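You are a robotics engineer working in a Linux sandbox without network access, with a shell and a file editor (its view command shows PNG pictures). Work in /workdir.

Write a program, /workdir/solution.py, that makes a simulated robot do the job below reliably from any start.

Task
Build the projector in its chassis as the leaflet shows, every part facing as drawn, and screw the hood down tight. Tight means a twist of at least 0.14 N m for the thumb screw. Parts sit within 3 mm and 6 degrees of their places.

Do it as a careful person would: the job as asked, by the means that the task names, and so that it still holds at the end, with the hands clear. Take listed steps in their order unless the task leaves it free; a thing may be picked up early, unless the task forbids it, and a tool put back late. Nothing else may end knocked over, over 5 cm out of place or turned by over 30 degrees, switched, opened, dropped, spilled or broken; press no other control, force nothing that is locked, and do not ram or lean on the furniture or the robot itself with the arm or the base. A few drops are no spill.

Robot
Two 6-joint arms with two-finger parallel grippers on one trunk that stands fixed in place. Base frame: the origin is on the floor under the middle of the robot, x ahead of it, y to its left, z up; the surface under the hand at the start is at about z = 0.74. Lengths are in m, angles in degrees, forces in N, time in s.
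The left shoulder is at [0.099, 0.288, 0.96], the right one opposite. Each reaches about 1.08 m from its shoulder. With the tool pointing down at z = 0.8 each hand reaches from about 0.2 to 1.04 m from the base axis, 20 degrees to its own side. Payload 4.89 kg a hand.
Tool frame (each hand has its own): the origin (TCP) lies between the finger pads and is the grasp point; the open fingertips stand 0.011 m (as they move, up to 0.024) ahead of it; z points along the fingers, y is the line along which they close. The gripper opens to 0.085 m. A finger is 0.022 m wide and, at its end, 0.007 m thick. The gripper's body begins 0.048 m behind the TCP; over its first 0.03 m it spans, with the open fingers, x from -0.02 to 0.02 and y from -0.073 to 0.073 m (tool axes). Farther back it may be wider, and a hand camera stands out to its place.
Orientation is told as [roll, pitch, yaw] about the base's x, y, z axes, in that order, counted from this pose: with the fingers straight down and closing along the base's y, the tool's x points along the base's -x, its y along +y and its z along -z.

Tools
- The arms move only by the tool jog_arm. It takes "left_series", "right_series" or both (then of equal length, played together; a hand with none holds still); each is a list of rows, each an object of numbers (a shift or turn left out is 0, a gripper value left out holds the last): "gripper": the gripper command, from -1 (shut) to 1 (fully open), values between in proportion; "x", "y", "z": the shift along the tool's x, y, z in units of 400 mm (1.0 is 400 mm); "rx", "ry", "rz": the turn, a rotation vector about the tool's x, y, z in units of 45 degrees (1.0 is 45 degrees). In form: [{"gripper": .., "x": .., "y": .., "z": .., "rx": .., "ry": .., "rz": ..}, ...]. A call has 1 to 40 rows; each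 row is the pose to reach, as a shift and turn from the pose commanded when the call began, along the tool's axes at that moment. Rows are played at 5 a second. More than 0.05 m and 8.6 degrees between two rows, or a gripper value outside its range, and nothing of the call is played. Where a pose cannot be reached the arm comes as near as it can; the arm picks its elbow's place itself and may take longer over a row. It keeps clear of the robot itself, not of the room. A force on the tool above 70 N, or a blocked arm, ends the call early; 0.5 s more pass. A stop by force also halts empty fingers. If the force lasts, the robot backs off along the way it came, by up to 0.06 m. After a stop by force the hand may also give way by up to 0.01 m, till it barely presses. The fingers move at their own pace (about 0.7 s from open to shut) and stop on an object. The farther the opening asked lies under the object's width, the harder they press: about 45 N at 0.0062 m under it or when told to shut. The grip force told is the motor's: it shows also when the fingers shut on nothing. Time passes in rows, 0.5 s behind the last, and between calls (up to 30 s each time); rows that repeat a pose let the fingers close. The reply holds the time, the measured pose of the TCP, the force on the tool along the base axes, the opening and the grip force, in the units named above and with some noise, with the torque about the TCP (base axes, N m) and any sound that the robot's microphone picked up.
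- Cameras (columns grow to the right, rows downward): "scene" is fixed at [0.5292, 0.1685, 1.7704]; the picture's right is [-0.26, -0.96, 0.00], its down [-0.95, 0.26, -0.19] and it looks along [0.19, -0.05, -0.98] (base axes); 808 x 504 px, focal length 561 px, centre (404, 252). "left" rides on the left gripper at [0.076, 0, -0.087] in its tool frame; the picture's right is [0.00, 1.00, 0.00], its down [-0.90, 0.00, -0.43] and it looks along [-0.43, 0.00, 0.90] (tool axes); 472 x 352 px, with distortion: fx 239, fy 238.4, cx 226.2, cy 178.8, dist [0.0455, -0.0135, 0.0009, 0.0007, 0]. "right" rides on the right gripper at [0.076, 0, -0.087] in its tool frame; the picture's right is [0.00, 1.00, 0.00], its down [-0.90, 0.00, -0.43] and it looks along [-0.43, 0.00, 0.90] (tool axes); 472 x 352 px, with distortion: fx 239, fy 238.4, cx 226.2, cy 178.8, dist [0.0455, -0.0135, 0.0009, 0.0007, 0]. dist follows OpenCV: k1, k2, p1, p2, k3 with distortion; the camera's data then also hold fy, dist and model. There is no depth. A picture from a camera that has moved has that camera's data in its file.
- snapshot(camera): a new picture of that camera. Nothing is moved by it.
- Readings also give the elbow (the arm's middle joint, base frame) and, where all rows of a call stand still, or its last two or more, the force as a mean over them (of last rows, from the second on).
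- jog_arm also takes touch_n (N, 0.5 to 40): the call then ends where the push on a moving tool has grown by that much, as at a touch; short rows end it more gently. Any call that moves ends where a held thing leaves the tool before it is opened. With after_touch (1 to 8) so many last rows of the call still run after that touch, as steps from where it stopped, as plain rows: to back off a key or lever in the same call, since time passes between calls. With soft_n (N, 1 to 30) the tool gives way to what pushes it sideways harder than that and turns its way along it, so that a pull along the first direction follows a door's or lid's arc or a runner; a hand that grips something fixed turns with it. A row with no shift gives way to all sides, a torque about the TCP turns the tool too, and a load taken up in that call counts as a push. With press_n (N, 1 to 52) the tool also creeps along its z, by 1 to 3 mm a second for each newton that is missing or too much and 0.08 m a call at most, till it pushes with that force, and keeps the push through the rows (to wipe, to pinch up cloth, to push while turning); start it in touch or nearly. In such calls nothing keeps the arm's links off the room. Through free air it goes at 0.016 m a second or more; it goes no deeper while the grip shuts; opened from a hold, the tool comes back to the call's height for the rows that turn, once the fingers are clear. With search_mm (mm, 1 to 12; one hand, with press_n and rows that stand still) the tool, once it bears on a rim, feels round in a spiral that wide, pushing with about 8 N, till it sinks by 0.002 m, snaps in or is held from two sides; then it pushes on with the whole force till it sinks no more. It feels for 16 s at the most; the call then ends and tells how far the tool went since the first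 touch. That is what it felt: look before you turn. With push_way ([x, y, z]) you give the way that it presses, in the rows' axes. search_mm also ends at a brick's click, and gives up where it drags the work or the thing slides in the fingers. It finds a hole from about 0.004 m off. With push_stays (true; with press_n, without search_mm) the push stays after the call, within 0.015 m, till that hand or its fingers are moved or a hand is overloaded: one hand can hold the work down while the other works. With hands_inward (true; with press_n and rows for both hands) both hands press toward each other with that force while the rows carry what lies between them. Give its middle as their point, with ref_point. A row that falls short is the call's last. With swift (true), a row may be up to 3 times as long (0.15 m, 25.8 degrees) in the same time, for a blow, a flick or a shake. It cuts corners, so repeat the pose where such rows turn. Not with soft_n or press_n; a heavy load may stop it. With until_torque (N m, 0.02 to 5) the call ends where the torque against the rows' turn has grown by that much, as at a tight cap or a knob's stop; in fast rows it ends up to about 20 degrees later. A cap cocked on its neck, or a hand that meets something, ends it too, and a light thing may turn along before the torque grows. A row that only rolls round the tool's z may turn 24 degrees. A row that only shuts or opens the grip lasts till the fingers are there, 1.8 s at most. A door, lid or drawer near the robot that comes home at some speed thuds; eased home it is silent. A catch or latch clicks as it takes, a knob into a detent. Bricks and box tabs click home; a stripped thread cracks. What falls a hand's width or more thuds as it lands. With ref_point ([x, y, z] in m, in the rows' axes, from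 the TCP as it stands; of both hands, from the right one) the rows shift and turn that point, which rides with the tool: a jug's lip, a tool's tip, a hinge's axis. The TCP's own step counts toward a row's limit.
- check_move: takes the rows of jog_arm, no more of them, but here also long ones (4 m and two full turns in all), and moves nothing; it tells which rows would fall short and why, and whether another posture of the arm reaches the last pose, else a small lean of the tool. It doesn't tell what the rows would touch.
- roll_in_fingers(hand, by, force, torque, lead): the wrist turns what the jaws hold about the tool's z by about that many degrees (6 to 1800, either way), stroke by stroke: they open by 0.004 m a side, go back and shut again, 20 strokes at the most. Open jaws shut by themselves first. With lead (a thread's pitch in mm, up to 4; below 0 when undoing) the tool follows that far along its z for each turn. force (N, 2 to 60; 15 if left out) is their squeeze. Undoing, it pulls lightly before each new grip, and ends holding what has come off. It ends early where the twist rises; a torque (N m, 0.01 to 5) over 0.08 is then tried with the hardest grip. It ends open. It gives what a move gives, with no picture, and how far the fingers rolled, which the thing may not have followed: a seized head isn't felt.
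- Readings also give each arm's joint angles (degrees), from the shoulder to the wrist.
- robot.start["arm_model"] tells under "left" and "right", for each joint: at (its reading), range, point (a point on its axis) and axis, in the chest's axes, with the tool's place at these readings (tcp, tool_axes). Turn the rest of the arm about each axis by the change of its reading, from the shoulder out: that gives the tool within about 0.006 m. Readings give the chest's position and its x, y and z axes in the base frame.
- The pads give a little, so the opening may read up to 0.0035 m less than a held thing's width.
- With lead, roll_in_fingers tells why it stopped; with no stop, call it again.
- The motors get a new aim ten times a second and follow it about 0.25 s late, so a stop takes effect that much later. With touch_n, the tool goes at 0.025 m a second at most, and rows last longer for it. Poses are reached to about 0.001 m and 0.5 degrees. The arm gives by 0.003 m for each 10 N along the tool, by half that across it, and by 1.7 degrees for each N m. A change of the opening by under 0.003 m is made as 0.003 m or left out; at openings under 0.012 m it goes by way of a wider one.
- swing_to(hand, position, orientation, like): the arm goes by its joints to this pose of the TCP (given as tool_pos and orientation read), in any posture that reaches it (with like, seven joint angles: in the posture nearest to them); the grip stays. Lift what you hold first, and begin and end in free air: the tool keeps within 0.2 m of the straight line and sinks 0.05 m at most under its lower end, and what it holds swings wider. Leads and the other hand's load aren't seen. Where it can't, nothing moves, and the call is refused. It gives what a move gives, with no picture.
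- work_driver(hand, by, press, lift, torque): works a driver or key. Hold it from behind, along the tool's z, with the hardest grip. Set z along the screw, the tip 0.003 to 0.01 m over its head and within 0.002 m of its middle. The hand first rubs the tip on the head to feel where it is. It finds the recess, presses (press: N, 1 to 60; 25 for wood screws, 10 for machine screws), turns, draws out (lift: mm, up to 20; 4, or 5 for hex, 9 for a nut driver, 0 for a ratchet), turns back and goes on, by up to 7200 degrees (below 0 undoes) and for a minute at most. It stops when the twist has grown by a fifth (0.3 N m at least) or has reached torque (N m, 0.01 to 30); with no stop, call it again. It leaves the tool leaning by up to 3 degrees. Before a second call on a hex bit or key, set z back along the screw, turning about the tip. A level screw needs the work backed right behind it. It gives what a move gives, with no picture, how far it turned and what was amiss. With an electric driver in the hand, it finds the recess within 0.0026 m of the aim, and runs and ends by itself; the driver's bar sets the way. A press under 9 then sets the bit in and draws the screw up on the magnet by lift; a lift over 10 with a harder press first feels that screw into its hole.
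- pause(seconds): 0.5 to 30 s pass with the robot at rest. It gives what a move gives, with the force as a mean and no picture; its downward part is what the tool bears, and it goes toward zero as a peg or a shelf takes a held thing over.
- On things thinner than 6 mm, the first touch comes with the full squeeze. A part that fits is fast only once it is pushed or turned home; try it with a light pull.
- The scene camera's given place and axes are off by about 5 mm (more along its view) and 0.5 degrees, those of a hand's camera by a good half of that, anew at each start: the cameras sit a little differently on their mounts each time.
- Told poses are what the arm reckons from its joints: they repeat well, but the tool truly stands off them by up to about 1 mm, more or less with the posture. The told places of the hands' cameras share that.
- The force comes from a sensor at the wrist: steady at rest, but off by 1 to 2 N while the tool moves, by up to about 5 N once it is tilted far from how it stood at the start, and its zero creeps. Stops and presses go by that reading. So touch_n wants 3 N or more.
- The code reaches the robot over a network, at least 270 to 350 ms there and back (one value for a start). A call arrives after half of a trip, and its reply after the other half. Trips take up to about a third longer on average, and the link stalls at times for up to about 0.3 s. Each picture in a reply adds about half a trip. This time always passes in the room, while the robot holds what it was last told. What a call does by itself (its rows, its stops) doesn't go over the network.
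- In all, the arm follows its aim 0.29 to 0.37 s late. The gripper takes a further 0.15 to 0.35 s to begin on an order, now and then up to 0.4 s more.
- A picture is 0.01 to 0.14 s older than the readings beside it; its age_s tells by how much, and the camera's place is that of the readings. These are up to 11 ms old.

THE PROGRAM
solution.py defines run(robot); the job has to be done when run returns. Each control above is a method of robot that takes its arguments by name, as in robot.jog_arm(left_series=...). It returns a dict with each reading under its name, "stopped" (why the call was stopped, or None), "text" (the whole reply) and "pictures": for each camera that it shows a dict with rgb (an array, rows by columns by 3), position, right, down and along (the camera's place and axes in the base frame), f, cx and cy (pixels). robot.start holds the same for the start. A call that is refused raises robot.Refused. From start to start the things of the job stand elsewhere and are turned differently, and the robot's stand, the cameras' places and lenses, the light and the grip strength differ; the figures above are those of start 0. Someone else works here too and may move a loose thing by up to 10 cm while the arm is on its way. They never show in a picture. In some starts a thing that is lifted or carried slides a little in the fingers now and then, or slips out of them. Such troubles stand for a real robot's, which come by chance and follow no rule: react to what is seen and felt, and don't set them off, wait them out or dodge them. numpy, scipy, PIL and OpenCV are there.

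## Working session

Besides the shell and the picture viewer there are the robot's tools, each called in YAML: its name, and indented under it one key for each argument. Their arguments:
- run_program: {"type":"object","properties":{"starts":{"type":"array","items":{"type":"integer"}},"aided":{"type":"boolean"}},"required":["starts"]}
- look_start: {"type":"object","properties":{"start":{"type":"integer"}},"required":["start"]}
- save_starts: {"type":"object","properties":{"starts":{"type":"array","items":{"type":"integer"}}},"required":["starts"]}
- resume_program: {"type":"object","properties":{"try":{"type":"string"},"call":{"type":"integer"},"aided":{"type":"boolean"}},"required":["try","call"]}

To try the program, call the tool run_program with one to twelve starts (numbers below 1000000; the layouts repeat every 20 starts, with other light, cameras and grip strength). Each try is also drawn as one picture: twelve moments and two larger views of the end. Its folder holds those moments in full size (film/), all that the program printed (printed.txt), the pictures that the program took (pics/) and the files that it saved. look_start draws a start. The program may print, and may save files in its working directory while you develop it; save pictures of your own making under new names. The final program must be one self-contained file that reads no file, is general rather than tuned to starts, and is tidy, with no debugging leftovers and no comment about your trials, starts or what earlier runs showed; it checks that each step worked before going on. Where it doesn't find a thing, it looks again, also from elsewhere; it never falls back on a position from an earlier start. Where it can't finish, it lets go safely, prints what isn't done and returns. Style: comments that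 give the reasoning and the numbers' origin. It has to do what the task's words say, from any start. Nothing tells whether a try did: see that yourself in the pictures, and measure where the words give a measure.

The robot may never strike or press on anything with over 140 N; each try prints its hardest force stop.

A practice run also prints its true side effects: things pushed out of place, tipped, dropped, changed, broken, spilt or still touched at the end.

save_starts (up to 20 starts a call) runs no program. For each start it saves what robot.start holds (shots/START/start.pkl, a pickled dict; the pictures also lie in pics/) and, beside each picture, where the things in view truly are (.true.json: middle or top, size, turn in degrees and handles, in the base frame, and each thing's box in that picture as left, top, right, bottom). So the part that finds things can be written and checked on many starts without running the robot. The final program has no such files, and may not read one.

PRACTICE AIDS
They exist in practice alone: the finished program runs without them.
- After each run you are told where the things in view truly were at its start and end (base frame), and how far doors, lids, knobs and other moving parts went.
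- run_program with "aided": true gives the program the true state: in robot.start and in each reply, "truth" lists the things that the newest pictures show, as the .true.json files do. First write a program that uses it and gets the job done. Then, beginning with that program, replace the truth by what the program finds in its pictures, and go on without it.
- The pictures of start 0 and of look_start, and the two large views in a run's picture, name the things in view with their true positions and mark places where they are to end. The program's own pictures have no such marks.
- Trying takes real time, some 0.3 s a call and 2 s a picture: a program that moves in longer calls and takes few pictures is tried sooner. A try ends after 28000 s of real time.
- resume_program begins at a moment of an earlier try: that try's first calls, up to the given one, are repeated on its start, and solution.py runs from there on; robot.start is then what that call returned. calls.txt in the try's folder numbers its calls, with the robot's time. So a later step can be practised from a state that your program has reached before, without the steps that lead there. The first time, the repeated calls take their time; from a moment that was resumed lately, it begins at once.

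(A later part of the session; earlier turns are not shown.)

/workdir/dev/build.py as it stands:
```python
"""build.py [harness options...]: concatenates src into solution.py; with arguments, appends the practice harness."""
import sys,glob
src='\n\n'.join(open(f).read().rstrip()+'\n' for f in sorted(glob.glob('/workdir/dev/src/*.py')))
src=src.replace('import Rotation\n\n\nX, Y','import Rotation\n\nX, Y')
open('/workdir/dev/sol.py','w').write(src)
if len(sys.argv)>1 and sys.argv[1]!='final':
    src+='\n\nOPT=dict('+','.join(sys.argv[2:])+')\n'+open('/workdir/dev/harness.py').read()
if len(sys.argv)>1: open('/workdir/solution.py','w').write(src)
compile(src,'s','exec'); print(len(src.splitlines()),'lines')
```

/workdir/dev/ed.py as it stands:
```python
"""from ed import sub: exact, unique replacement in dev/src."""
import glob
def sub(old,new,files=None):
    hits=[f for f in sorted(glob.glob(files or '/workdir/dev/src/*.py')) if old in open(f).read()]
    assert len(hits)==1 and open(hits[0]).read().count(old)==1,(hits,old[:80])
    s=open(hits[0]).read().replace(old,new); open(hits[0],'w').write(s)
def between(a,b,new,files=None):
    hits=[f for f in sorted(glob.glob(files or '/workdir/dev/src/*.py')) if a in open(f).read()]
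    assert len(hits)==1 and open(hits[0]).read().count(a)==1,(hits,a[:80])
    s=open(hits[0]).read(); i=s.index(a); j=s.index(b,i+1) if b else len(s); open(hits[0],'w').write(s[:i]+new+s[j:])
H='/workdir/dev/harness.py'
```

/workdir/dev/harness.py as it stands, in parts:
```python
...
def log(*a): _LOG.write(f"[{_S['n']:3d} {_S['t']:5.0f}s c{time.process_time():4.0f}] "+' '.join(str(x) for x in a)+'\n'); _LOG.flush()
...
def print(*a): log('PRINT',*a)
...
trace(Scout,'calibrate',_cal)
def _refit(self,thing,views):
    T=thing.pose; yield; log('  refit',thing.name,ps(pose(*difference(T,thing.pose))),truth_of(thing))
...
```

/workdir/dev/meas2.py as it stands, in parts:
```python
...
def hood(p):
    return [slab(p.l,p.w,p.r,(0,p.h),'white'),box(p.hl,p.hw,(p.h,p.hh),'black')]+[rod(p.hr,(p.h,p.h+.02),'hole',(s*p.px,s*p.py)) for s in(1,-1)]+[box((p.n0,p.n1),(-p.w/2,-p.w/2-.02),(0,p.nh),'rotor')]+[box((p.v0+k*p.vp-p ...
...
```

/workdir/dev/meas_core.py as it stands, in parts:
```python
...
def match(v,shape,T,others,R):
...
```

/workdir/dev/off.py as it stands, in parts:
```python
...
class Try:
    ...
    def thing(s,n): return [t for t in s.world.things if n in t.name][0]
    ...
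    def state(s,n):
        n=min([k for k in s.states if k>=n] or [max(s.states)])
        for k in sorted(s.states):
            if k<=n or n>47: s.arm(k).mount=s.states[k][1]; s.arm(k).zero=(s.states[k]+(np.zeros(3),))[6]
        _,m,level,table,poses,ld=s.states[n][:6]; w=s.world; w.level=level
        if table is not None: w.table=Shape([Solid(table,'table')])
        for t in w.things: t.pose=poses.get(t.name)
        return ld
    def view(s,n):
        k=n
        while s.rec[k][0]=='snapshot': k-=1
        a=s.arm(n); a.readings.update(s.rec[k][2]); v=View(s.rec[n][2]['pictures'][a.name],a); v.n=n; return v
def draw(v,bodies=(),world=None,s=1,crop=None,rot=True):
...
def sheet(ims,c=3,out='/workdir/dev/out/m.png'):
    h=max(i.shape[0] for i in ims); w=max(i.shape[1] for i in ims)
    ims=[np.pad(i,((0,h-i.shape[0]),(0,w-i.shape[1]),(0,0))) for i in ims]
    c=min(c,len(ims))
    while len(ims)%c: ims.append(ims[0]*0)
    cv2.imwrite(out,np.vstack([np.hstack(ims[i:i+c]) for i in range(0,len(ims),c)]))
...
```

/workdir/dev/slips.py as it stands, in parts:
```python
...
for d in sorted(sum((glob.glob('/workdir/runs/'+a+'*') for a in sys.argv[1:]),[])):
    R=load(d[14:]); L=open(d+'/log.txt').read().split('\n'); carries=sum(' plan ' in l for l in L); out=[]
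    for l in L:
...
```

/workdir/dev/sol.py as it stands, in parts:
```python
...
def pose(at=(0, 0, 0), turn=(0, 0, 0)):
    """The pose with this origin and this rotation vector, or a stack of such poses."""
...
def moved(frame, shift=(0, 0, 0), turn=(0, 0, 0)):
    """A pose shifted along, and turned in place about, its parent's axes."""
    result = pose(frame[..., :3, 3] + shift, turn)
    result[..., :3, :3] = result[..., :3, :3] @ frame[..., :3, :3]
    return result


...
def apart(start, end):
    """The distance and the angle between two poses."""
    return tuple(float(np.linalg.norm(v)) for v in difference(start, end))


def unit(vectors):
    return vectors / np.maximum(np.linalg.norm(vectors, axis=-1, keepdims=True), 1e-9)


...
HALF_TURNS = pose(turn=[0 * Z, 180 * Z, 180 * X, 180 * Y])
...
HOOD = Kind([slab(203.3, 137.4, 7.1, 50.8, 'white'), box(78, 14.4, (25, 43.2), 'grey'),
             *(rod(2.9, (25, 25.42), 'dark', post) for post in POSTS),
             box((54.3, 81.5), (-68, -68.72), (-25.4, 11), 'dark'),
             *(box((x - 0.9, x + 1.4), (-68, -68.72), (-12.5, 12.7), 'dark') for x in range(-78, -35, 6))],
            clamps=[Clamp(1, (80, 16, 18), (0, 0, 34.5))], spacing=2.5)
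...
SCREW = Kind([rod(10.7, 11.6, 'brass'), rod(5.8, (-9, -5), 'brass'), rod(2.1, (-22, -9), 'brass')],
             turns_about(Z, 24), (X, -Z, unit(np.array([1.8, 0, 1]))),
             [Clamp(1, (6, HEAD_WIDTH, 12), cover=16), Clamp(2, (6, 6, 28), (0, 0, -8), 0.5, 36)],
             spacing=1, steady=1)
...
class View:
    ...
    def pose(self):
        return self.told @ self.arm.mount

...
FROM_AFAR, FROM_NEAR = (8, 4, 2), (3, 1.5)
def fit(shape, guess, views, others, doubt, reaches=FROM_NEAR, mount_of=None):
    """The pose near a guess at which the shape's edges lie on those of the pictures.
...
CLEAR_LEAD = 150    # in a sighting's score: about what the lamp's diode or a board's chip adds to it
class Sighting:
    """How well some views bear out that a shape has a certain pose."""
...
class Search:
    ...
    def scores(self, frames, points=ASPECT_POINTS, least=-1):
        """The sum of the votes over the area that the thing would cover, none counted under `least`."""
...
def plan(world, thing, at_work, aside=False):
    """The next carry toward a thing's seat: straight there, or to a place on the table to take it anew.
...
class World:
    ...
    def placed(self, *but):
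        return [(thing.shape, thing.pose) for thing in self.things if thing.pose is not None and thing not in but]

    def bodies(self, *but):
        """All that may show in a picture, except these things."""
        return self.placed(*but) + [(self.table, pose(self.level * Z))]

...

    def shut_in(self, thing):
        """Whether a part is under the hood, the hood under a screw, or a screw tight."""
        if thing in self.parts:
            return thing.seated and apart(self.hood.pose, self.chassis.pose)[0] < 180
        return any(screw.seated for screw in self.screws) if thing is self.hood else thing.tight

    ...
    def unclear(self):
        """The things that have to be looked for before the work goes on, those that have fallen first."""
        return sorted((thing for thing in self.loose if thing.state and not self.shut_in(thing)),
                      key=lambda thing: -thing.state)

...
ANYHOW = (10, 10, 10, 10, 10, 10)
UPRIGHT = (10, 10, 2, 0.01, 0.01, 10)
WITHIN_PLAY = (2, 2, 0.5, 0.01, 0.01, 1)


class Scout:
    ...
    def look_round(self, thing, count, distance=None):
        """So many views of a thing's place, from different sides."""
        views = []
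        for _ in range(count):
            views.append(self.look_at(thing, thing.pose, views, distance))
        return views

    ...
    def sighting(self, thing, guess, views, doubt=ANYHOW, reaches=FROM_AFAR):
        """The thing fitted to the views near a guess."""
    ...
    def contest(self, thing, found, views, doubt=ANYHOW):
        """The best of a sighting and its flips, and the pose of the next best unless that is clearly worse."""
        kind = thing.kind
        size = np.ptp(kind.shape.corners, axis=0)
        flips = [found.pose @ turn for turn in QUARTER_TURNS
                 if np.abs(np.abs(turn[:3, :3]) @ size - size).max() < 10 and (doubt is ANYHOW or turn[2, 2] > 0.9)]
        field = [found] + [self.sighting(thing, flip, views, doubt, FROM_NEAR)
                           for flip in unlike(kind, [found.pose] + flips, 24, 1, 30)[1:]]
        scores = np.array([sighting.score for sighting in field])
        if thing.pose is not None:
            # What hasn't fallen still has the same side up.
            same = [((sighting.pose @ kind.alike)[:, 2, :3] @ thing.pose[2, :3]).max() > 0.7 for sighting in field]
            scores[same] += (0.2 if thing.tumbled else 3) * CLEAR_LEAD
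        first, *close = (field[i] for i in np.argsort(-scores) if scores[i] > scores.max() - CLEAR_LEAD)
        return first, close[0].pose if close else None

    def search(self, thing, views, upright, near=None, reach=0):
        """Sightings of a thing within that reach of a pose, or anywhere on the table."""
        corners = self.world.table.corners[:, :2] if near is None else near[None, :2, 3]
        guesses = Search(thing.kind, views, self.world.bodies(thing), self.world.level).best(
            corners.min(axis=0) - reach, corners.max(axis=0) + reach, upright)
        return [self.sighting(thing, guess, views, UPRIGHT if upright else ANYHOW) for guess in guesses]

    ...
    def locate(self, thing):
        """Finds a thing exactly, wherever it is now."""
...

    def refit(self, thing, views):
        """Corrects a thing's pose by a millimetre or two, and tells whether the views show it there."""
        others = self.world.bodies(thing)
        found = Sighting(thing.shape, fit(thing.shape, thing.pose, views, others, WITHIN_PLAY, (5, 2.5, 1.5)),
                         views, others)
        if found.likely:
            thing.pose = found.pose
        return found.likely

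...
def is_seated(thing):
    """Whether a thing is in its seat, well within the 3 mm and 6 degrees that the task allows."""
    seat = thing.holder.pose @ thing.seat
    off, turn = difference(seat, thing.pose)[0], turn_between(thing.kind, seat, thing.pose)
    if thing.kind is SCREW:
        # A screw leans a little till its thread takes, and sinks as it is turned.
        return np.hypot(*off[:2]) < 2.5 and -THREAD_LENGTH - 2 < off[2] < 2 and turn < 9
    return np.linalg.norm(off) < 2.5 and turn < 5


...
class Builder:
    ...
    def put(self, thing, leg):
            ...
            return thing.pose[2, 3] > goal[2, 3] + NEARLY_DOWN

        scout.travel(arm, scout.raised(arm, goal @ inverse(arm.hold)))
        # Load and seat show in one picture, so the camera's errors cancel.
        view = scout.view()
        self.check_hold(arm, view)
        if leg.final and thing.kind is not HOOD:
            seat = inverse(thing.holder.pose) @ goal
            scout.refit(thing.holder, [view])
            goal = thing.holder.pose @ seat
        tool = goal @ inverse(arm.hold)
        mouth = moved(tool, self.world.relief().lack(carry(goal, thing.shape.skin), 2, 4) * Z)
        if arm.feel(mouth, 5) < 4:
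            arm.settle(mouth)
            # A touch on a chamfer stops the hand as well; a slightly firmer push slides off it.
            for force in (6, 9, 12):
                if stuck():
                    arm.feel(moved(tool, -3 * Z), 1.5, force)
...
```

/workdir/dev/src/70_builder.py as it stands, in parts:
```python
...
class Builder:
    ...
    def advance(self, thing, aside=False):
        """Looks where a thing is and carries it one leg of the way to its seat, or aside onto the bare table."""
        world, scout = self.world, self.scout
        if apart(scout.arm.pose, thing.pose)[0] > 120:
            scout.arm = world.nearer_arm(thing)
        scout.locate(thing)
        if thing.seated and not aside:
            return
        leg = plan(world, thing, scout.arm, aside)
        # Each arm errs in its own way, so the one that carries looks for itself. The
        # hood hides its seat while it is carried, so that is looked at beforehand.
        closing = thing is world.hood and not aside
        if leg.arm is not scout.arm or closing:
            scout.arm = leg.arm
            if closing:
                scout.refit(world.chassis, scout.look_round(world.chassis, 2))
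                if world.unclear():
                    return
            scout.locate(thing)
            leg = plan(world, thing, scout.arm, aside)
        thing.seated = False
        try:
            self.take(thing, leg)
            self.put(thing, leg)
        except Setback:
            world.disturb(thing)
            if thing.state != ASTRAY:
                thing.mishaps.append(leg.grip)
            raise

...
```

```bash
cd /workdir/dev; cat off.py; cat > h1.py <<'EOF'
"""h1.py THING RUNS: score of the true pose minus that of the best flip, for the recorded studies"""
from off import *
import re
name=sys.argv[1]
for b in sys.argv[2:]:
  for d in sorted(glob.glob(f'/workdir/runs/{b}_*')):
    t=Try(b+':'+d.split('start')[-1]); out=[]
    for l in open(d+'/log.txt'):
        m=re.match(r'\[ *(\d+).*seen '+name+r' (\d) ',l)
        if not m or int(m[2])>5: continue
        n,k=int(m[1]),int(m[2]); ns=[x for x in t.ns if x<=n][-k:]; t.state(n); views=[t.view(x) for x in ns]; th=t.thing(name)
        v=[float(x) for x in re.search(r'\(([^)]*)\)',l)[1].replace('|',' ').split()]; T=pose(v[:3],v[3:])
        if abs(float(re.search(r'yaw (\S+)',l)[1]))>150: T=T@HALF_TURNS[1]
        a,f=(t.scout.sighting(th,T@h,views,ANYHOW,FROM_NEAR) for h in HALF_TURNS[:2])
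        out.append('%d:%.0f/%.0f'%(k,a.score-f.score,a.score))
    print(d[-11:],*out,flush=True)
EOF
```

```text
"""Offline access to recorded tries."""
import sys,pickle,subprocess,glob
subprocess.run(['python','/workdir/dev/build.py'],capture_output=True)
sys.path.insert(0,'/workdir/dev')
from sol import *
import sol
np.set_printoptions(suppress=True,linewidth=170,precision=2)
def load(path):
    out=[]
    with open(path,'rb') as f:
        while True:
            try: out.append(pickle.load(f))
            except Exception: return out
def ps(T):
    e=Rotation.from_matrix(T[:3,:3]).as_rotvec(degrees=True); return '(%.1f %.1f %.1f|%.1f %.1f %.1f)'%(*T[:3,3],*e)
class Try:
    def __init__(s,d):
        if not d.startswith('/'): d=glob.glob('/workdir/runs/*'+d.replace(':','_start'))[0]
        s.dir=d; s.rec=load(d+'/rec.pkl'); s.states={x[0]:x for x in load(d+'/states.pkl')}; s.start=s.rec[0][2]; s.world=World(s); s.scout=Scout(s.world)
        s.named={t.name:t for t in s.world.things}
    def thing(s,n): return [t for t in s.world.things if n in t.name][0]
    def arm(s,n): return s.world.arms[s.rec[n][1]['camera']=='right']
    def state(s,n):
        n=min([k for k in s.states if k>=n] or [max(s.states)])
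        for k in sorted(s.states):
            if k<=n or n>47: s.arm(k).mount=s.states[k][1]; s.arm(k).zero=(s.states[k]+(np.zeros(3),))[6]
        _,m,level,table,poses,ld=s.states[n][:6]; w=s.world; w.level=level
        if table is not None: w.table=Shape([Solid(table,'table')])
        for t in w.things: t.pose=poses.get(t.name)
        return ld
    def view(s,n):
        k=n
        while s.rec[k][0]=='snapshot': k-=1
        a=s.arm(n); a.readings.update(s.rec[k][2]); v=View(s.rec[n][2]['pictures'][a.name],a); v.n=n; return v
def draw(v,bodies=(),world=None,s=1,crop=None,rot=True):
    x0,y0,x1,y1=crop or (0,0,*v.size)
    im=cv2.resize(v.rgb[y0:y1,x0:x1,::-1].clip(0,255).astype('u1'),None,fx=s,fy=s,interpolation=cv2.INTER_CUBIC); im=(255*(im/255.)**0.8).astype('u1')
    for sh,T in bodies:
        o=Outline(v,sh,T,[b for b in bodies if b[1] is not T or b[0] is not sh]+([(world.table,pose(world.level*Z))] if world and world.table else []))
        if not len(o.index): continue
        _,px,ac,_=o.drawn(T); off,_=o.find(px,ac,3)
        for p,f in zip(px,off): cv2.circle(im,tuple(np.rint(((p-(x0,y0)+.5)*s-.5)*4).astype(int).tolist()),2,(0,255,0) if abs(f)<1.2 else (0,0,255),-1,cv2.LINE_AA,2)
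    if rot: im=im[::-1,::-1].copy()
    cv2.putText(im,str(getattr(v,'n','')),(3,14),0,0.5,(0,255,255),1); return im
def sheet(ims,c=3,out='/workdir/dev/out/m.png'):
    h=max(i.shape[0] for i in ims); w=max(i.shape[1] for i in ims)
    ims=[np.pad(i,((0,h-i.shape[0]),(0,w-i.shape[1]),(0,0))) for i in ims]
    c=min(c,len(ims))
    while len(ims)%c: ims.append(ims[0]*0)
    cv2.imwrite(out,np.vstack([np.hstack(ims[i:i+c]) for i in range(0,len(ims),c)]))
if __name__=='__main__':
    # off.py RUN n1,n2.. [thing to zoom on|-] [state n] [plain]
    t=Try(sys.argv[1]); ims=[]; zoom=sys.argv[3] if len(sys.argv)>3 and sys.argv[3]!='-' else None
    for n in map(int,sys.argv[2].split(',')):
        n=max(k for k in t.states if k<=n)
        t.state(min(k for k in t.states if k>=int(sys.argv[4])) if len(sys.argv)>4 and sys.argv[4]!='-' else n); v=t.view(n); b=[] if 'plain' in sys.argv else t.world.placed()
        if zoom:
            c=np.clip(v.project(t.thing(zoom).pose[:3,3]),80,v.size-80).astype(int); ims.append(draw(v,b,t.world,2.2,(*(c-80),*(c+80))))
        else: ims.append(draw(v,b,t.world))
    sheet(ims,4 if zoom else 3)
```

```bash
cd /workdir/dev; sed -i 's/t\.ns if/sorted(t.states) if/' h1.py; export OMP_NUM_THREADS=1; (python h1.py hood 014 017 > /tmp/a.txt 2>&1 & python h1.py lamp 014 017 > /tmp/b.txt 2>&1; wait); paste /tmp/a.txt /tmp/b.txt; (python h1.py board 014 017 > /tmp/a.txt 2>&1 & python h1.py mirror 014 017 > /tmp/b.txt 2>&1; wait); paste /tmp/a.txt /tmp/b.txt; python off.py 017:54 353,355,361,363,381,383 - 413
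```

```text
/014_start0 2:2270/55872 2:1273/54620 2:1243/51084	/014_start0 2:2582/6326 2:3106/5107
014_start11 2:1066/55836 2:1724/54460 2:139/50297 3:1565/77786	014_start11 2:2282/5911 2:3271/5974 2:2014/5913
014_start14 2:1518/56440 2:2386/55905 2:153/50995	014_start14 2:3153/6154 2:3218/6150
014_start18 2:2077/55368 2:1652/56598 2:1481/51998	014_start18 2:3516/6593 2:3952/6786
/014_start2 2:1692/56285 2:1464/54568 2:1017/51390	/014_start2 2:2762/6830 2:3433/6810
/014_start9 2:1884/56070 2:1554/54681 2:502/49811	/014_start9 2:2555/5756 2:3471/6945
017_start42 2:1728/55726 2:2628/55738 2:1107/51383 2:1104/50642	017_start42 2:2750/7051 2:3859/7102
017_start45 2:1260/56065 2:1511/52071 2:1185/51502	017_start45 2:2698/6402 2:4145/6934
017_start48 2:1390/53697 2:797/53307 2:1231/52828	017_start48 2:3469/6540 2:3906/7196
017_start49 2:1642/55421 2:1159/54463 2:1870/52995	017_start49 2:2527/6155 2:3438/6750
017_start51 2:3094/57212 2:1628/55408 2:1725/53562	017_start51 2:2948/6573 2:3698/6974
017_start54 2:2489/56497 2:2222/57154 2:-159/50383 2:894/50276 2:-313/49886 2:-99/49096 3:1244/77923 2:1252/50555	017_start54 2:2689/5124 2:3106/5911
017_start57 2:1547/53781 2:1733/55054 2:1079/49638	017_start57 2:3227/6921 2:3618/6904
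017_start72 2:1878/56302 2:2100/55057 2:302/50176	017_start72 2:3288/6279 2:4293/7290
/014_start0 2:712/2312 2:714/2760	/014_start0 2:725/2359 2:954/2427
014_start11 2:658/3282 2:528/2573 2:597/2583 2:469/1889	014_start11 2:668/3299 2:659/2509
014_start14 2:900/4006 2:254/2249	014_start14 2:824/3325 2:910/3263 2:135/2461 2:366/2215
014_start18 2:448/3339 2:699/2647	014_start18 2:833/3037 2:670/3348
/014_start2 2:641/2744 2:534/2454	/014_start2 2:770/2467 2:817/2445
/014_start9 2:579/2506 2:705/2858	/014_start9 2:773/2374 2:950/2383
017_start42 2:848/3190 2:418/2429	017_start42 2:999/2731 2:524/2550
017_start45 2:839/3096 2:852/2976	017_start45 2:1061/2574 2:318/2864
017_start48 2:875/3833 2:421/2448	017_start48 2:606/3131 2:904/2572
017_start49 2:924/3240 2:713/2665	017_start49 2:693/3117 2:809/2448
017_start51 2:701/3504 2:595/2488	017_start51 2:598/3617 2:635/2339
017_start54 2:876/3814 2:925/3185	017_start54 2:1006/2641 2:310/2560 2:351/2016 2:1090/3078
017_start57 2:192/2893 3:776/4968 2:795/2731	017_start57 2:758/2408 2:806/2383
017_start72 2:837/3760 2:681/2829	017_start72 2:862/2553 2:5/2332 3:120/3021 4:169/4335 2:795/2423
```

View /workdir/dev/out/m.png

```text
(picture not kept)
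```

```bash
cd /workdir/dev; grep -n "CLEAR_LEAD" src/*.py; cat > /tmp/e3.py <<'EOF'
import sys; sys.path.insert(0,'/workdir/dev')
from ed import *
sub("""        if thing.pose is not None:
            # What hasn't fallen""","""        # Two fits to the same edges differ by up to 0.7 % of their score, which tells for large things.
        lead = max(CLEAR_LEAD, 0.015 * scores.max())
        if thing.pose is not None:
            # What hasn't fallen""")
sub("(0.2 if thing.tumbled else 3) * CLEAR_LEAD","(0.2 if thing.tumbled else 3) * lead")
sub("scores.max() - CLEAR_LEAD)","scores.max() - lead)")
between("        scout.locate(thing)\n        if thing.seated and not aside:","        thing.seated = False\n        try:",'''        # The hood hides its seat while it is carried, so that is looked at beforehand.
        closing = thing is world.hood and not aside
        for _ in range(2):
            if closing:
                scout.refit(world.chassis, scout.look_round(world.chassis, 2))
            scout.locate(thing)
            if (thing.seated and not aside) or (closing and world.unclear()):
                return
            leg = plan(world, thing, scout.arm, aside)
            # Each arm errs in its own way, so the one that carries looks for itself.
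            if leg.arm is scout.arm:
                break
            scout.arm = leg.arm
''')
sub("np.linalg.norm(off) < 2.5 and turn < 5","np.linalg.norm(off) < 2.6 and turn < 5.5")
sub('''"""Whether a thing is in its seat, well within the 3 mm and 6 degrees that the task allows."""''','''"""Whether a thing is within the task's 3 mm and 6 degrees of its seat, less the pictures' error."""''')
EOF
python /tmp/e3.py; python build.py; sed -n '/def advance/,/def move_aside/p' src/70_builder.py; W=160 ./lg 017:42 310 345; W=230 ./lg 017:51 355 372
```

```text
src/30_vision.py:239:CLEAR_LEAD = 150    # in a sighting's score: about what the lamp's diode or a board's chip adds to it
src/60_scout.py:106:            scores[same] += (0.2 if thing.tumbled else 3) * CLEAR_LEAD
src/60_scout.py:107:        first, *close = (field[i] for i in np.argsort(-scores) if scores[i] > scores.max() - CLEAR_LEAD)
1909 lines
    def advance(self, thing, aside=False):
        """Looks where a thing is and carries it one leg of the way to its seat, or aside onto the bare table."""
        world, scout = self.world, self.scout
        if apart(scout.arm.pose, thing.pose)[0] > 120:
            scout.arm = world.nearer_arm(thing)
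        # The hood hides its seat while it is carried, so that is looked at beforehand.
        closing = thing is world.hood and not aside
        for _ in range(2):
            if closing:
                scout.refit(world.chassis, scout.look_round(world.chassis, 2))
            scout.locate(thing)
            if (thing.seated and not aside) or (closing and world.unclear()):
                return
            leg = plan(world, thing, scout.arm, aside)
            # Each arm errs in its own way, so the one that carries looks for itself.
            if leg.arm is scout.arm:
                break
            scout.arm = leg.arm
        thing.seated = False
        try:
            self.take(thing, leg)
            self.put(thing, leg)
        except Setback:
            world.disturb(thing)
            if thing.state != ASTRAY:
                thing.mishaps.append(leg.grip)
            raise

    def move_aside(self, thing):
310 seen first thumb screw 2 l (753.8 264.9 750.5|-42.5 -82.5 -42.5) s1393 v0.71 e0.95 w0.92 ERR(-.5 .3 -.5 yaw -153 tilt 90/90)
310 plan first thumb screw left width 22 final lean 30->60 tip [-2.6 . -1.5]
313 refit first thumb screw (.1 -.3 0|0 0 0) ERR(-.4 0 -.5 yaw -175 tilt 90/90)
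318 reply jog_arm ['stopped in row 10 (left hand): held thing left tool; commanded pose is now measured one']
318 Setback fit first thumb screw: first thumb screw has slipped out of fingers.
329 seen first thumb screw 2 l (844.4 201.3 756|-21.9 -94.4 -19.5) s806 v0.21 e0.88 w0.88 ERR(-.4 -.2 -.2 yaw -116 tilt 96/96)
333 seen hood 2 l (778.9 20.4 774.8|0 0 -89.8) s50642 v0.95 e0.96 w0.96 ERR(-1.1 .4 -.3 yaw 0)
333 refit chassis (0 0 0|0 0 0) ERR(-.6 .4 -.4 yaw 0)
333 seated True hood (-.1 -.5 -.3|0 0 .2)
337 seen first thumb screw 2 l (844.3 201.2 756|-21.3 -93.9 -19.1) s453 v0.16 e0.77 w0.70 ERR(-.5 -.3 -.2 yaw -116 tilt 96/96)
337 plan first thumb screw left width 22 final lean 51->45 tip [-2.1 . -2.1]
341 refit first thumb screw (1.1 -.6 0|0 0 -.1) ERR(.6 -.9 -.2 yaw -116 tilt 96/96)
358 hold (-.2 .3 -.1|0 0 .1) ERR(-1.7 -.2 2.4 yaw 6 tilt 0/1)
358 refit hood (.7 .4 1.3|0 0 .9) ERR(.4 -.2 2.3 yaw 1)
362 reply jog_arm ["stopped in row 6 (right hand): touch"]
363 reply jog_arm ["stopped in row 5 (right hand): touch"]
364 reply jog_arm ["stopped in row 6 (right hand): touch"]
365 hold (-.1 .1 -.1|0 0 0) ERR(-1.6 -.1 2.5 yaw 6 tilt 0/1)
366 reply jog_arm ['the right tool went since first touch: [-.0031, -.002, -.0086]', 'stopped in row 5 (right hand): it sank and bears again, or is held from two sides; commanded pose is now measured one']
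366 let go first thumb screw in seat (1.5 -3.8 0|.4 .1 -59.8) F [-1.6 1.7 . ] gape 8 ERR(-1 .1 1.8 yaw 8)
```

```bash
cd /workdir/dev; cat > sc1.py <<'EOF'
"""screw insertions in the logs: hold error, hood refit, outcome"""
import sys,glob,re
for b in sys.argv[1:]:
  for d in sorted(glob.glob(f'/workdir/runs/{b}_*')):
    L=open(d+'/log.txt').read().split('\n')
    for i,l in enumerate(L):
        if 'refit hood' in l and ' hold ' in L[i-1]:
            rest=[]
            for m in L[i+1:i+9]:
                if 'touch"' in m: rest.append('T'+re.search(r'row (\d+)',m)[1])
                if 'first touch' in m: rest.append('W'+re.search(r'\[-?0[^\]]*\]',m)[0])
                if 'let go' in m: rest.append(re.search(r'in seat \(([^|]*)',m)[1]); break
                if 'Setback' in m: rest.append('SETBACK'); break
            print(d[-11:].replace('_start',':').strip('/'),l[1:4],'hold',re.search(r'\(([^|]*)',L[i-1])[1],'| refit',re.search(r'\(([^)]*)',l)[1].replace('0.0 0.0 ','').replace('|-','|'),'|',*rest)
EOF
python sc1.py 014 015 017 | sed -E 's/-0\.0\b/0/g; s/\b0\././g'; python off.py 017:51 358; 
```

```text
014:0 318 hold -.3 .3 -.2 | refit -.2 -.3 .2|.0 0 .8 | T11 1.0 -1.0 -.2
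014:0 344 hold .2 0 .1 | refit 0 .3 .2|.0 0 0 | -.1 .1 -.7
014:11 380 hold .0 .1 .0 | refit .3 0 .2|.0 0 .4 | .2 .2 .0
014:11 427 hold .0 .0 .0 | refit -1.1 -.3 .3|.0 0 -.3 | T11 -.4 .8 -.3
014:14 367 hold -.1 0 0 | refit -1.8 -.4 -.2|.3 | .3 .5 -1.1
014:14 393 hold .1 0 .0 | refit -1.0 -.4 .3|.0 0 -.5 | T11 .7 .9 .5
014:18 341 hold .2 -.1 .2 | refit -.9 -.5 .1|.0 0 .3 | T12 -.8 0 -.4
014:18 367 hold -.7 .7 -.3 | refit -.8 1.1 .0|.0 0 .1 | T12 -.2 0 .5
014:2 346 hold .1 0 .1 | refit .4 -.2 .2|.0 0 .1 | -.1 .3 -.1
014:2 370 hold -.3 -.1 -.2 | refit .1 .5 .0|.0 0 -.1 | T13 .1 .0 -.6
014:9 355 hold .1 -.1 .1 | refit -.7 .3 .2|.0 0 .1 | -.2 .5 0
014:9 379 hold .0 0 .0 | refit -1.1 -.1 .6|.1 | T13 -.9 .1 .3
015:1 325 hold .1 .1 .1 | refit .5 .4 .4|-.2 | T11 -.3 .5 -.2
015:1 349 hold .0 .0 .0 | refit -1.3 -.1 .5|.0 0 -.2 | T12 -.4 .8 .0
015:15 493 hold -.3 .3 -.2 | refit .3 .1 .2|-.1 | T13 .4 .4 -.5
015:15 541 hold .0 .0 .0 | refit -.7 -.2 .3|-.3 | T13 .2 .8 -.4
015:16 403 hold -.1 0 -.1 | refit -.6 -.5 .5|.0 0 1.0 | T13 -.2 -.3 -.2
015:16 429 hold 2.0 -.3 .4 | refit -.2 -.1 .8|.0 0 -.2 | T12 .2 .1 -.3
015:17 509 hold .2 .2 .1 | refit -.3 -.4 .0|.0 0 .2 | -.9 .6 -1.2
015:17 534 hold .0 .0 .0 | refit -.1 .2 -.2|.0 0 -.1 | T12 .3 .3 1.1
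015:3 556 hold .2 .0 .1 | refit 1.9 -.5 -.2|.2 | T10 .0 -.5 .2
015:3 580 hold 0 .1 .0 | refit .2 .1 .3|.0 0 0 | -.1 -.2 -1.2
015:5 456 hold .4 .0 .3 | refit -1.5 .0 0|.2 | -.1 -.2 -1.3
015:7 361 hold .2 .1 .2 | refit .5 .2 .2|-.1 | T13 .4 .3 .2
015:7 385 hold .0 .0 .0 | refit -1.2 -.6 .6|.0 0 -.3 | -.1 0 -.3
017:42 348 hold .2 .1 .1 | refit 1.1 -.6 -.4|.0 0 -.1 | T13 -.1 .0 .8
017:42 372 hold -.3 -.2 -.2 | refit .0 .2 .9|.0 0 .0 | .1 .8 -.8
017:45 315 hold .1 0 .1 | refit -.9 -.6 -.1|.2 | T12 -1.4 -.1 -.5
017:45 360 hold .1 -.2 .0 | refit -.2 -.3 .1|.0 0 -.4 | T11 -1.4 -.5 .6
017:48 346 hold -2.1 .3 1.8 | refit -.4 -.4 -.4|.1 | -1.2 .7 -2.5
017:48 371 hold -.2 -.1 -.1 | refit -1.3 -.2 0|.0 0 -.3 | T12 -.5 -.6 .1
017:49 351 hold -.3 0 -.3 | refit -1.8 -1.4 -.7|.1 | T12 -.4 .3 -.3
017:49 376 hold -.1 .0 0 | refit -1.4 -.9 -.6|.0 0 -.3 | T12 .2 -.1 -.2
017:51 358 hold -.2 .3 -.1 | refit .7 .4 1.3|.0 0 .9 | T6 T5 T6 W[-.0031, -.002, -.0086] 1.5 -3.8 0
017:51 386 hold .1 .0 .1 | refit -.3 .9 .6|.0 0 .1 | T9 1.1 -.6 1.6
017:54 429 hold .1 .2 .1 | refit .1 -.5 -.1|.2 | T13 -1.2 .2 -.4
017:54 455 hold .0 .0 .0 | refit -1.0 -.5 .2|.0 0 -.4 | T10 -1.1 .3 0
017:57 343 hold .2 .1 .1 | refit .1 -.3 -.1|.2 | T10 .6 -1.1 1.1
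017:57 368 hold 0 .0 0 | refit -1.0 -.7 .4|.0 0 -.3 | -.1 -.1 -.5
017:72 358 hold -.2 .2 -.1 | refit .5 .1 .2|.0 0 .7 | T11 .6 -.9 .1
017:72 382 hold 0 -.2 .0 | refit 0 0 0|-.2 | T11 .0 -.2 .6
```

```bash
cd /workdir/dev; cat > sc2.py <<'EOF'
from off import *
ims=[]
for a in sys.argv[1:]:
    run,n=a.split(','); n=int(n); t=Try(run); t.state(n); v=t.view(n); w=t.world
    ims.append(draw(v,w.placed(),w,1.3,rot=True)); print(a,'eye-hood',(v.eye-w.hood.pose[:3,3]).round(),[ (s.pose[:3,3]-w.hood.pose[:3,3]).round() for s in w.screws])
sheet(ims,2)
EOF
python sc2.py 017:51,358 017:51,386 014:0,318 015:16,403
```

```text
017:51,358 eye-hood [ -62. -149.   63.] [array([ 53., -85.,  72.]), array([-196.,  144.,  -24.])]
017:51,386 eye-hood [-168.   20.   62.] [array([ 52., -85.,  40.]), array([-52.,  85.,  72.])]
014:0,318 eye-hood [ -62. -150.   57.] [array([ 53., -84.,  70.]), array([-216.,  -40.,  -25.])]
015:16,403 eye-hood [ -63. -150.   58.] [array([ 52., -85.,  74.]), array([-162.,  -26.,  -25.])]
```

View /workdir/dev/out/m.png

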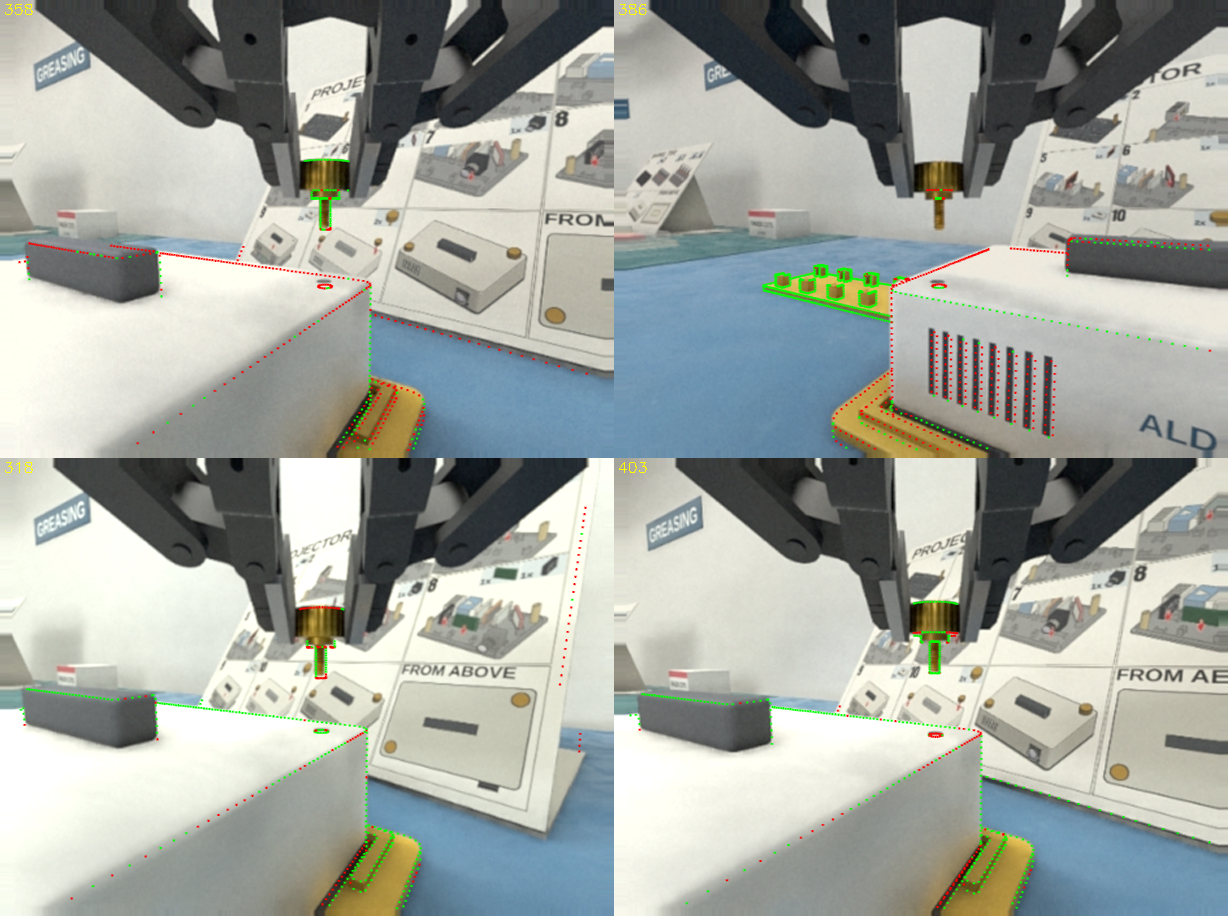

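```bash
cd /workdir/dev; cat > sc3.py <<'EOF'
from off import *
import re
D=[None,(2,2,.5,.01,.01,1),(1,1,1,.01,.01,.1),(.7,.7,2,.01,.01,.05),(.4,.4,2,.01,.01,.05),(.4,.4,2,.2,.2,.05)]
R=[]
for b in sys.argv[1:]:
  for d in sorted(glob.glob(f'/workdir/runs/{b}_*')):
    L=open(d+'/log.txt').read().split('\n'); t=Try(d)
    for i,l in enumerate(L):
        if 'refit hood' in l and ' hold ' in L[i-1]:
            m=[m for m in L[i+1:i+9] if 'let go' in m]
            if not m: continue
            n=int(l[1:4]); ld=t.state(n); v=t.view(n); w=t.world; sc=t.named[ld]; H=w.hood.pose
            num=lambda s:[float(x) for x in s.replace('|',' ').split()]
            r=num(re.search(r'\(([^)]*)',l)[1]); e=num(re.search(r'in seat \(([^)]*)',m[0])[1])
            end=(moved(H,r[:3],r[3:])@sc.seat@pose(e[:3]))[:3,3]; al=unit((end-v.eye)*(1,1,0)); ac=np.cross(Z,al)
            row=[]
            for dd in D:
                F=H if dd is None else fit(HOOD.shape,H,[v],w.bodies(w.hood),dd,(5,2.5,1.5)); o=(F@sc.seat)[:3,3]-end; row.append((o@al,o@ac))
            R.append(row)
R=np.array(R)
for k,dd in enumerate(D): print(dd,'mean',R[:,k].mean(0),'sd',R[:,k].std(0),'worst',np.sort(np.linalg.norm(R[:,k],axis=1))[-5:])
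EOF
OMP_NUM_THREADS=1 python sc3.py 014 015 016 017
```

```text
None mean [ 0.02 -0.17] sd [0.76 0.53] worst [1.54 1.56 1.63 1.73 1.78]
(2, 2, 0.5, 0.01, 0.01, 1) mean [-0.01 -0.05] sd [0.81 0.5 ] worst [1.35 1.37 1.4  1.47 3.96]
(1, 1, 1, 0.01, 0.01, 0.1) mean [-0.15 -0.01] sd [0.52 0.51] worst [1.24 1.27 1.29 1.31 1.46]
(0.7, 0.7, 2, 0.01, 0.01, 0.05) mean [-0.1  -0.02] sd [0.56 0.53] worst [1.19 1.25 1.26 1.42 1.42]
(0.4, 0.4, 2, 0.01, 0.01, 0.05) mean [-0.05 -0.02] sd [0.61 0.52] worst [1.19 1.23 1.23 1.31 1.44]
(0.4, 0.4, 2, 0.2, 0.2, 0.05) mean [-0.1   0.01] sd [0.59 0.5 ] worst [1.13 1.14 1.26 1.29 1.39]
```

```bash
cd /workdir/dev; cat > /tmp/e4.py <<'EOF'
import sys; sys.path.insert(0,'/workdir/dev')
from ed import *
sub("""WITHIN_PLAY = (2, 2, 0.5, 0.01, 0.01, 1)
""","""WITHIN_PLAY = (2, 2, 0.5, 0.01, 0.01, 1)
ARM_ERROR = (1, 1, 1, 0.01, 0.01, 0.1)
""")
sub("def refit(self, thing, views):","def refit(self, thing, views, doubt=WITHIN_PLAY):")
sub("""        found = Sighting(thing.shape, fit(thing.shape, thing.pose, views, others, WITHIN_PLAY, (5, 2.5, 1.5)),
                         views, others)
""","""        found = Sighting(thing.shape, fit(thing.shape, thing.pose, views, others, doubt, (5, 2.5, 1.5)), views, others)
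""")
sub("""            scout.refit(thing.holder, [view])
""","""            # A hand that holds a screw sees the hood too flatly to tell how that is turned.
            scout.refit(thing.holder, [view], ARM_ERROR if thing.kind is SCREW else WITHIN_PLAY)
""")
sub("return thing.seated and apart(self.hood.pose, self.chassis.pose)[0] < 180","return thing.seated and self.covered()")
sub("    def shut_in(self, thing):",'''    def covered(self):
        """Whether the hood lies over the chassis: side by side on the table they are over 150 apart."""
        return apart(self.hood.pose, self.chassis.pose)[0] < 150

    def shut_in(self, thing):''')
sub("closing = thing is world.hood and not aside","closing = thing is world.hood and not (aside or world.covered())")
sub("def _refit(self,thing,views):","def _refit(self,thing,views,*a):",H)
EOF
python /tmp/e4.py; python build.py dev drop=0.22 maxdrops=3 seed=18
```

```text
2020 lines
```

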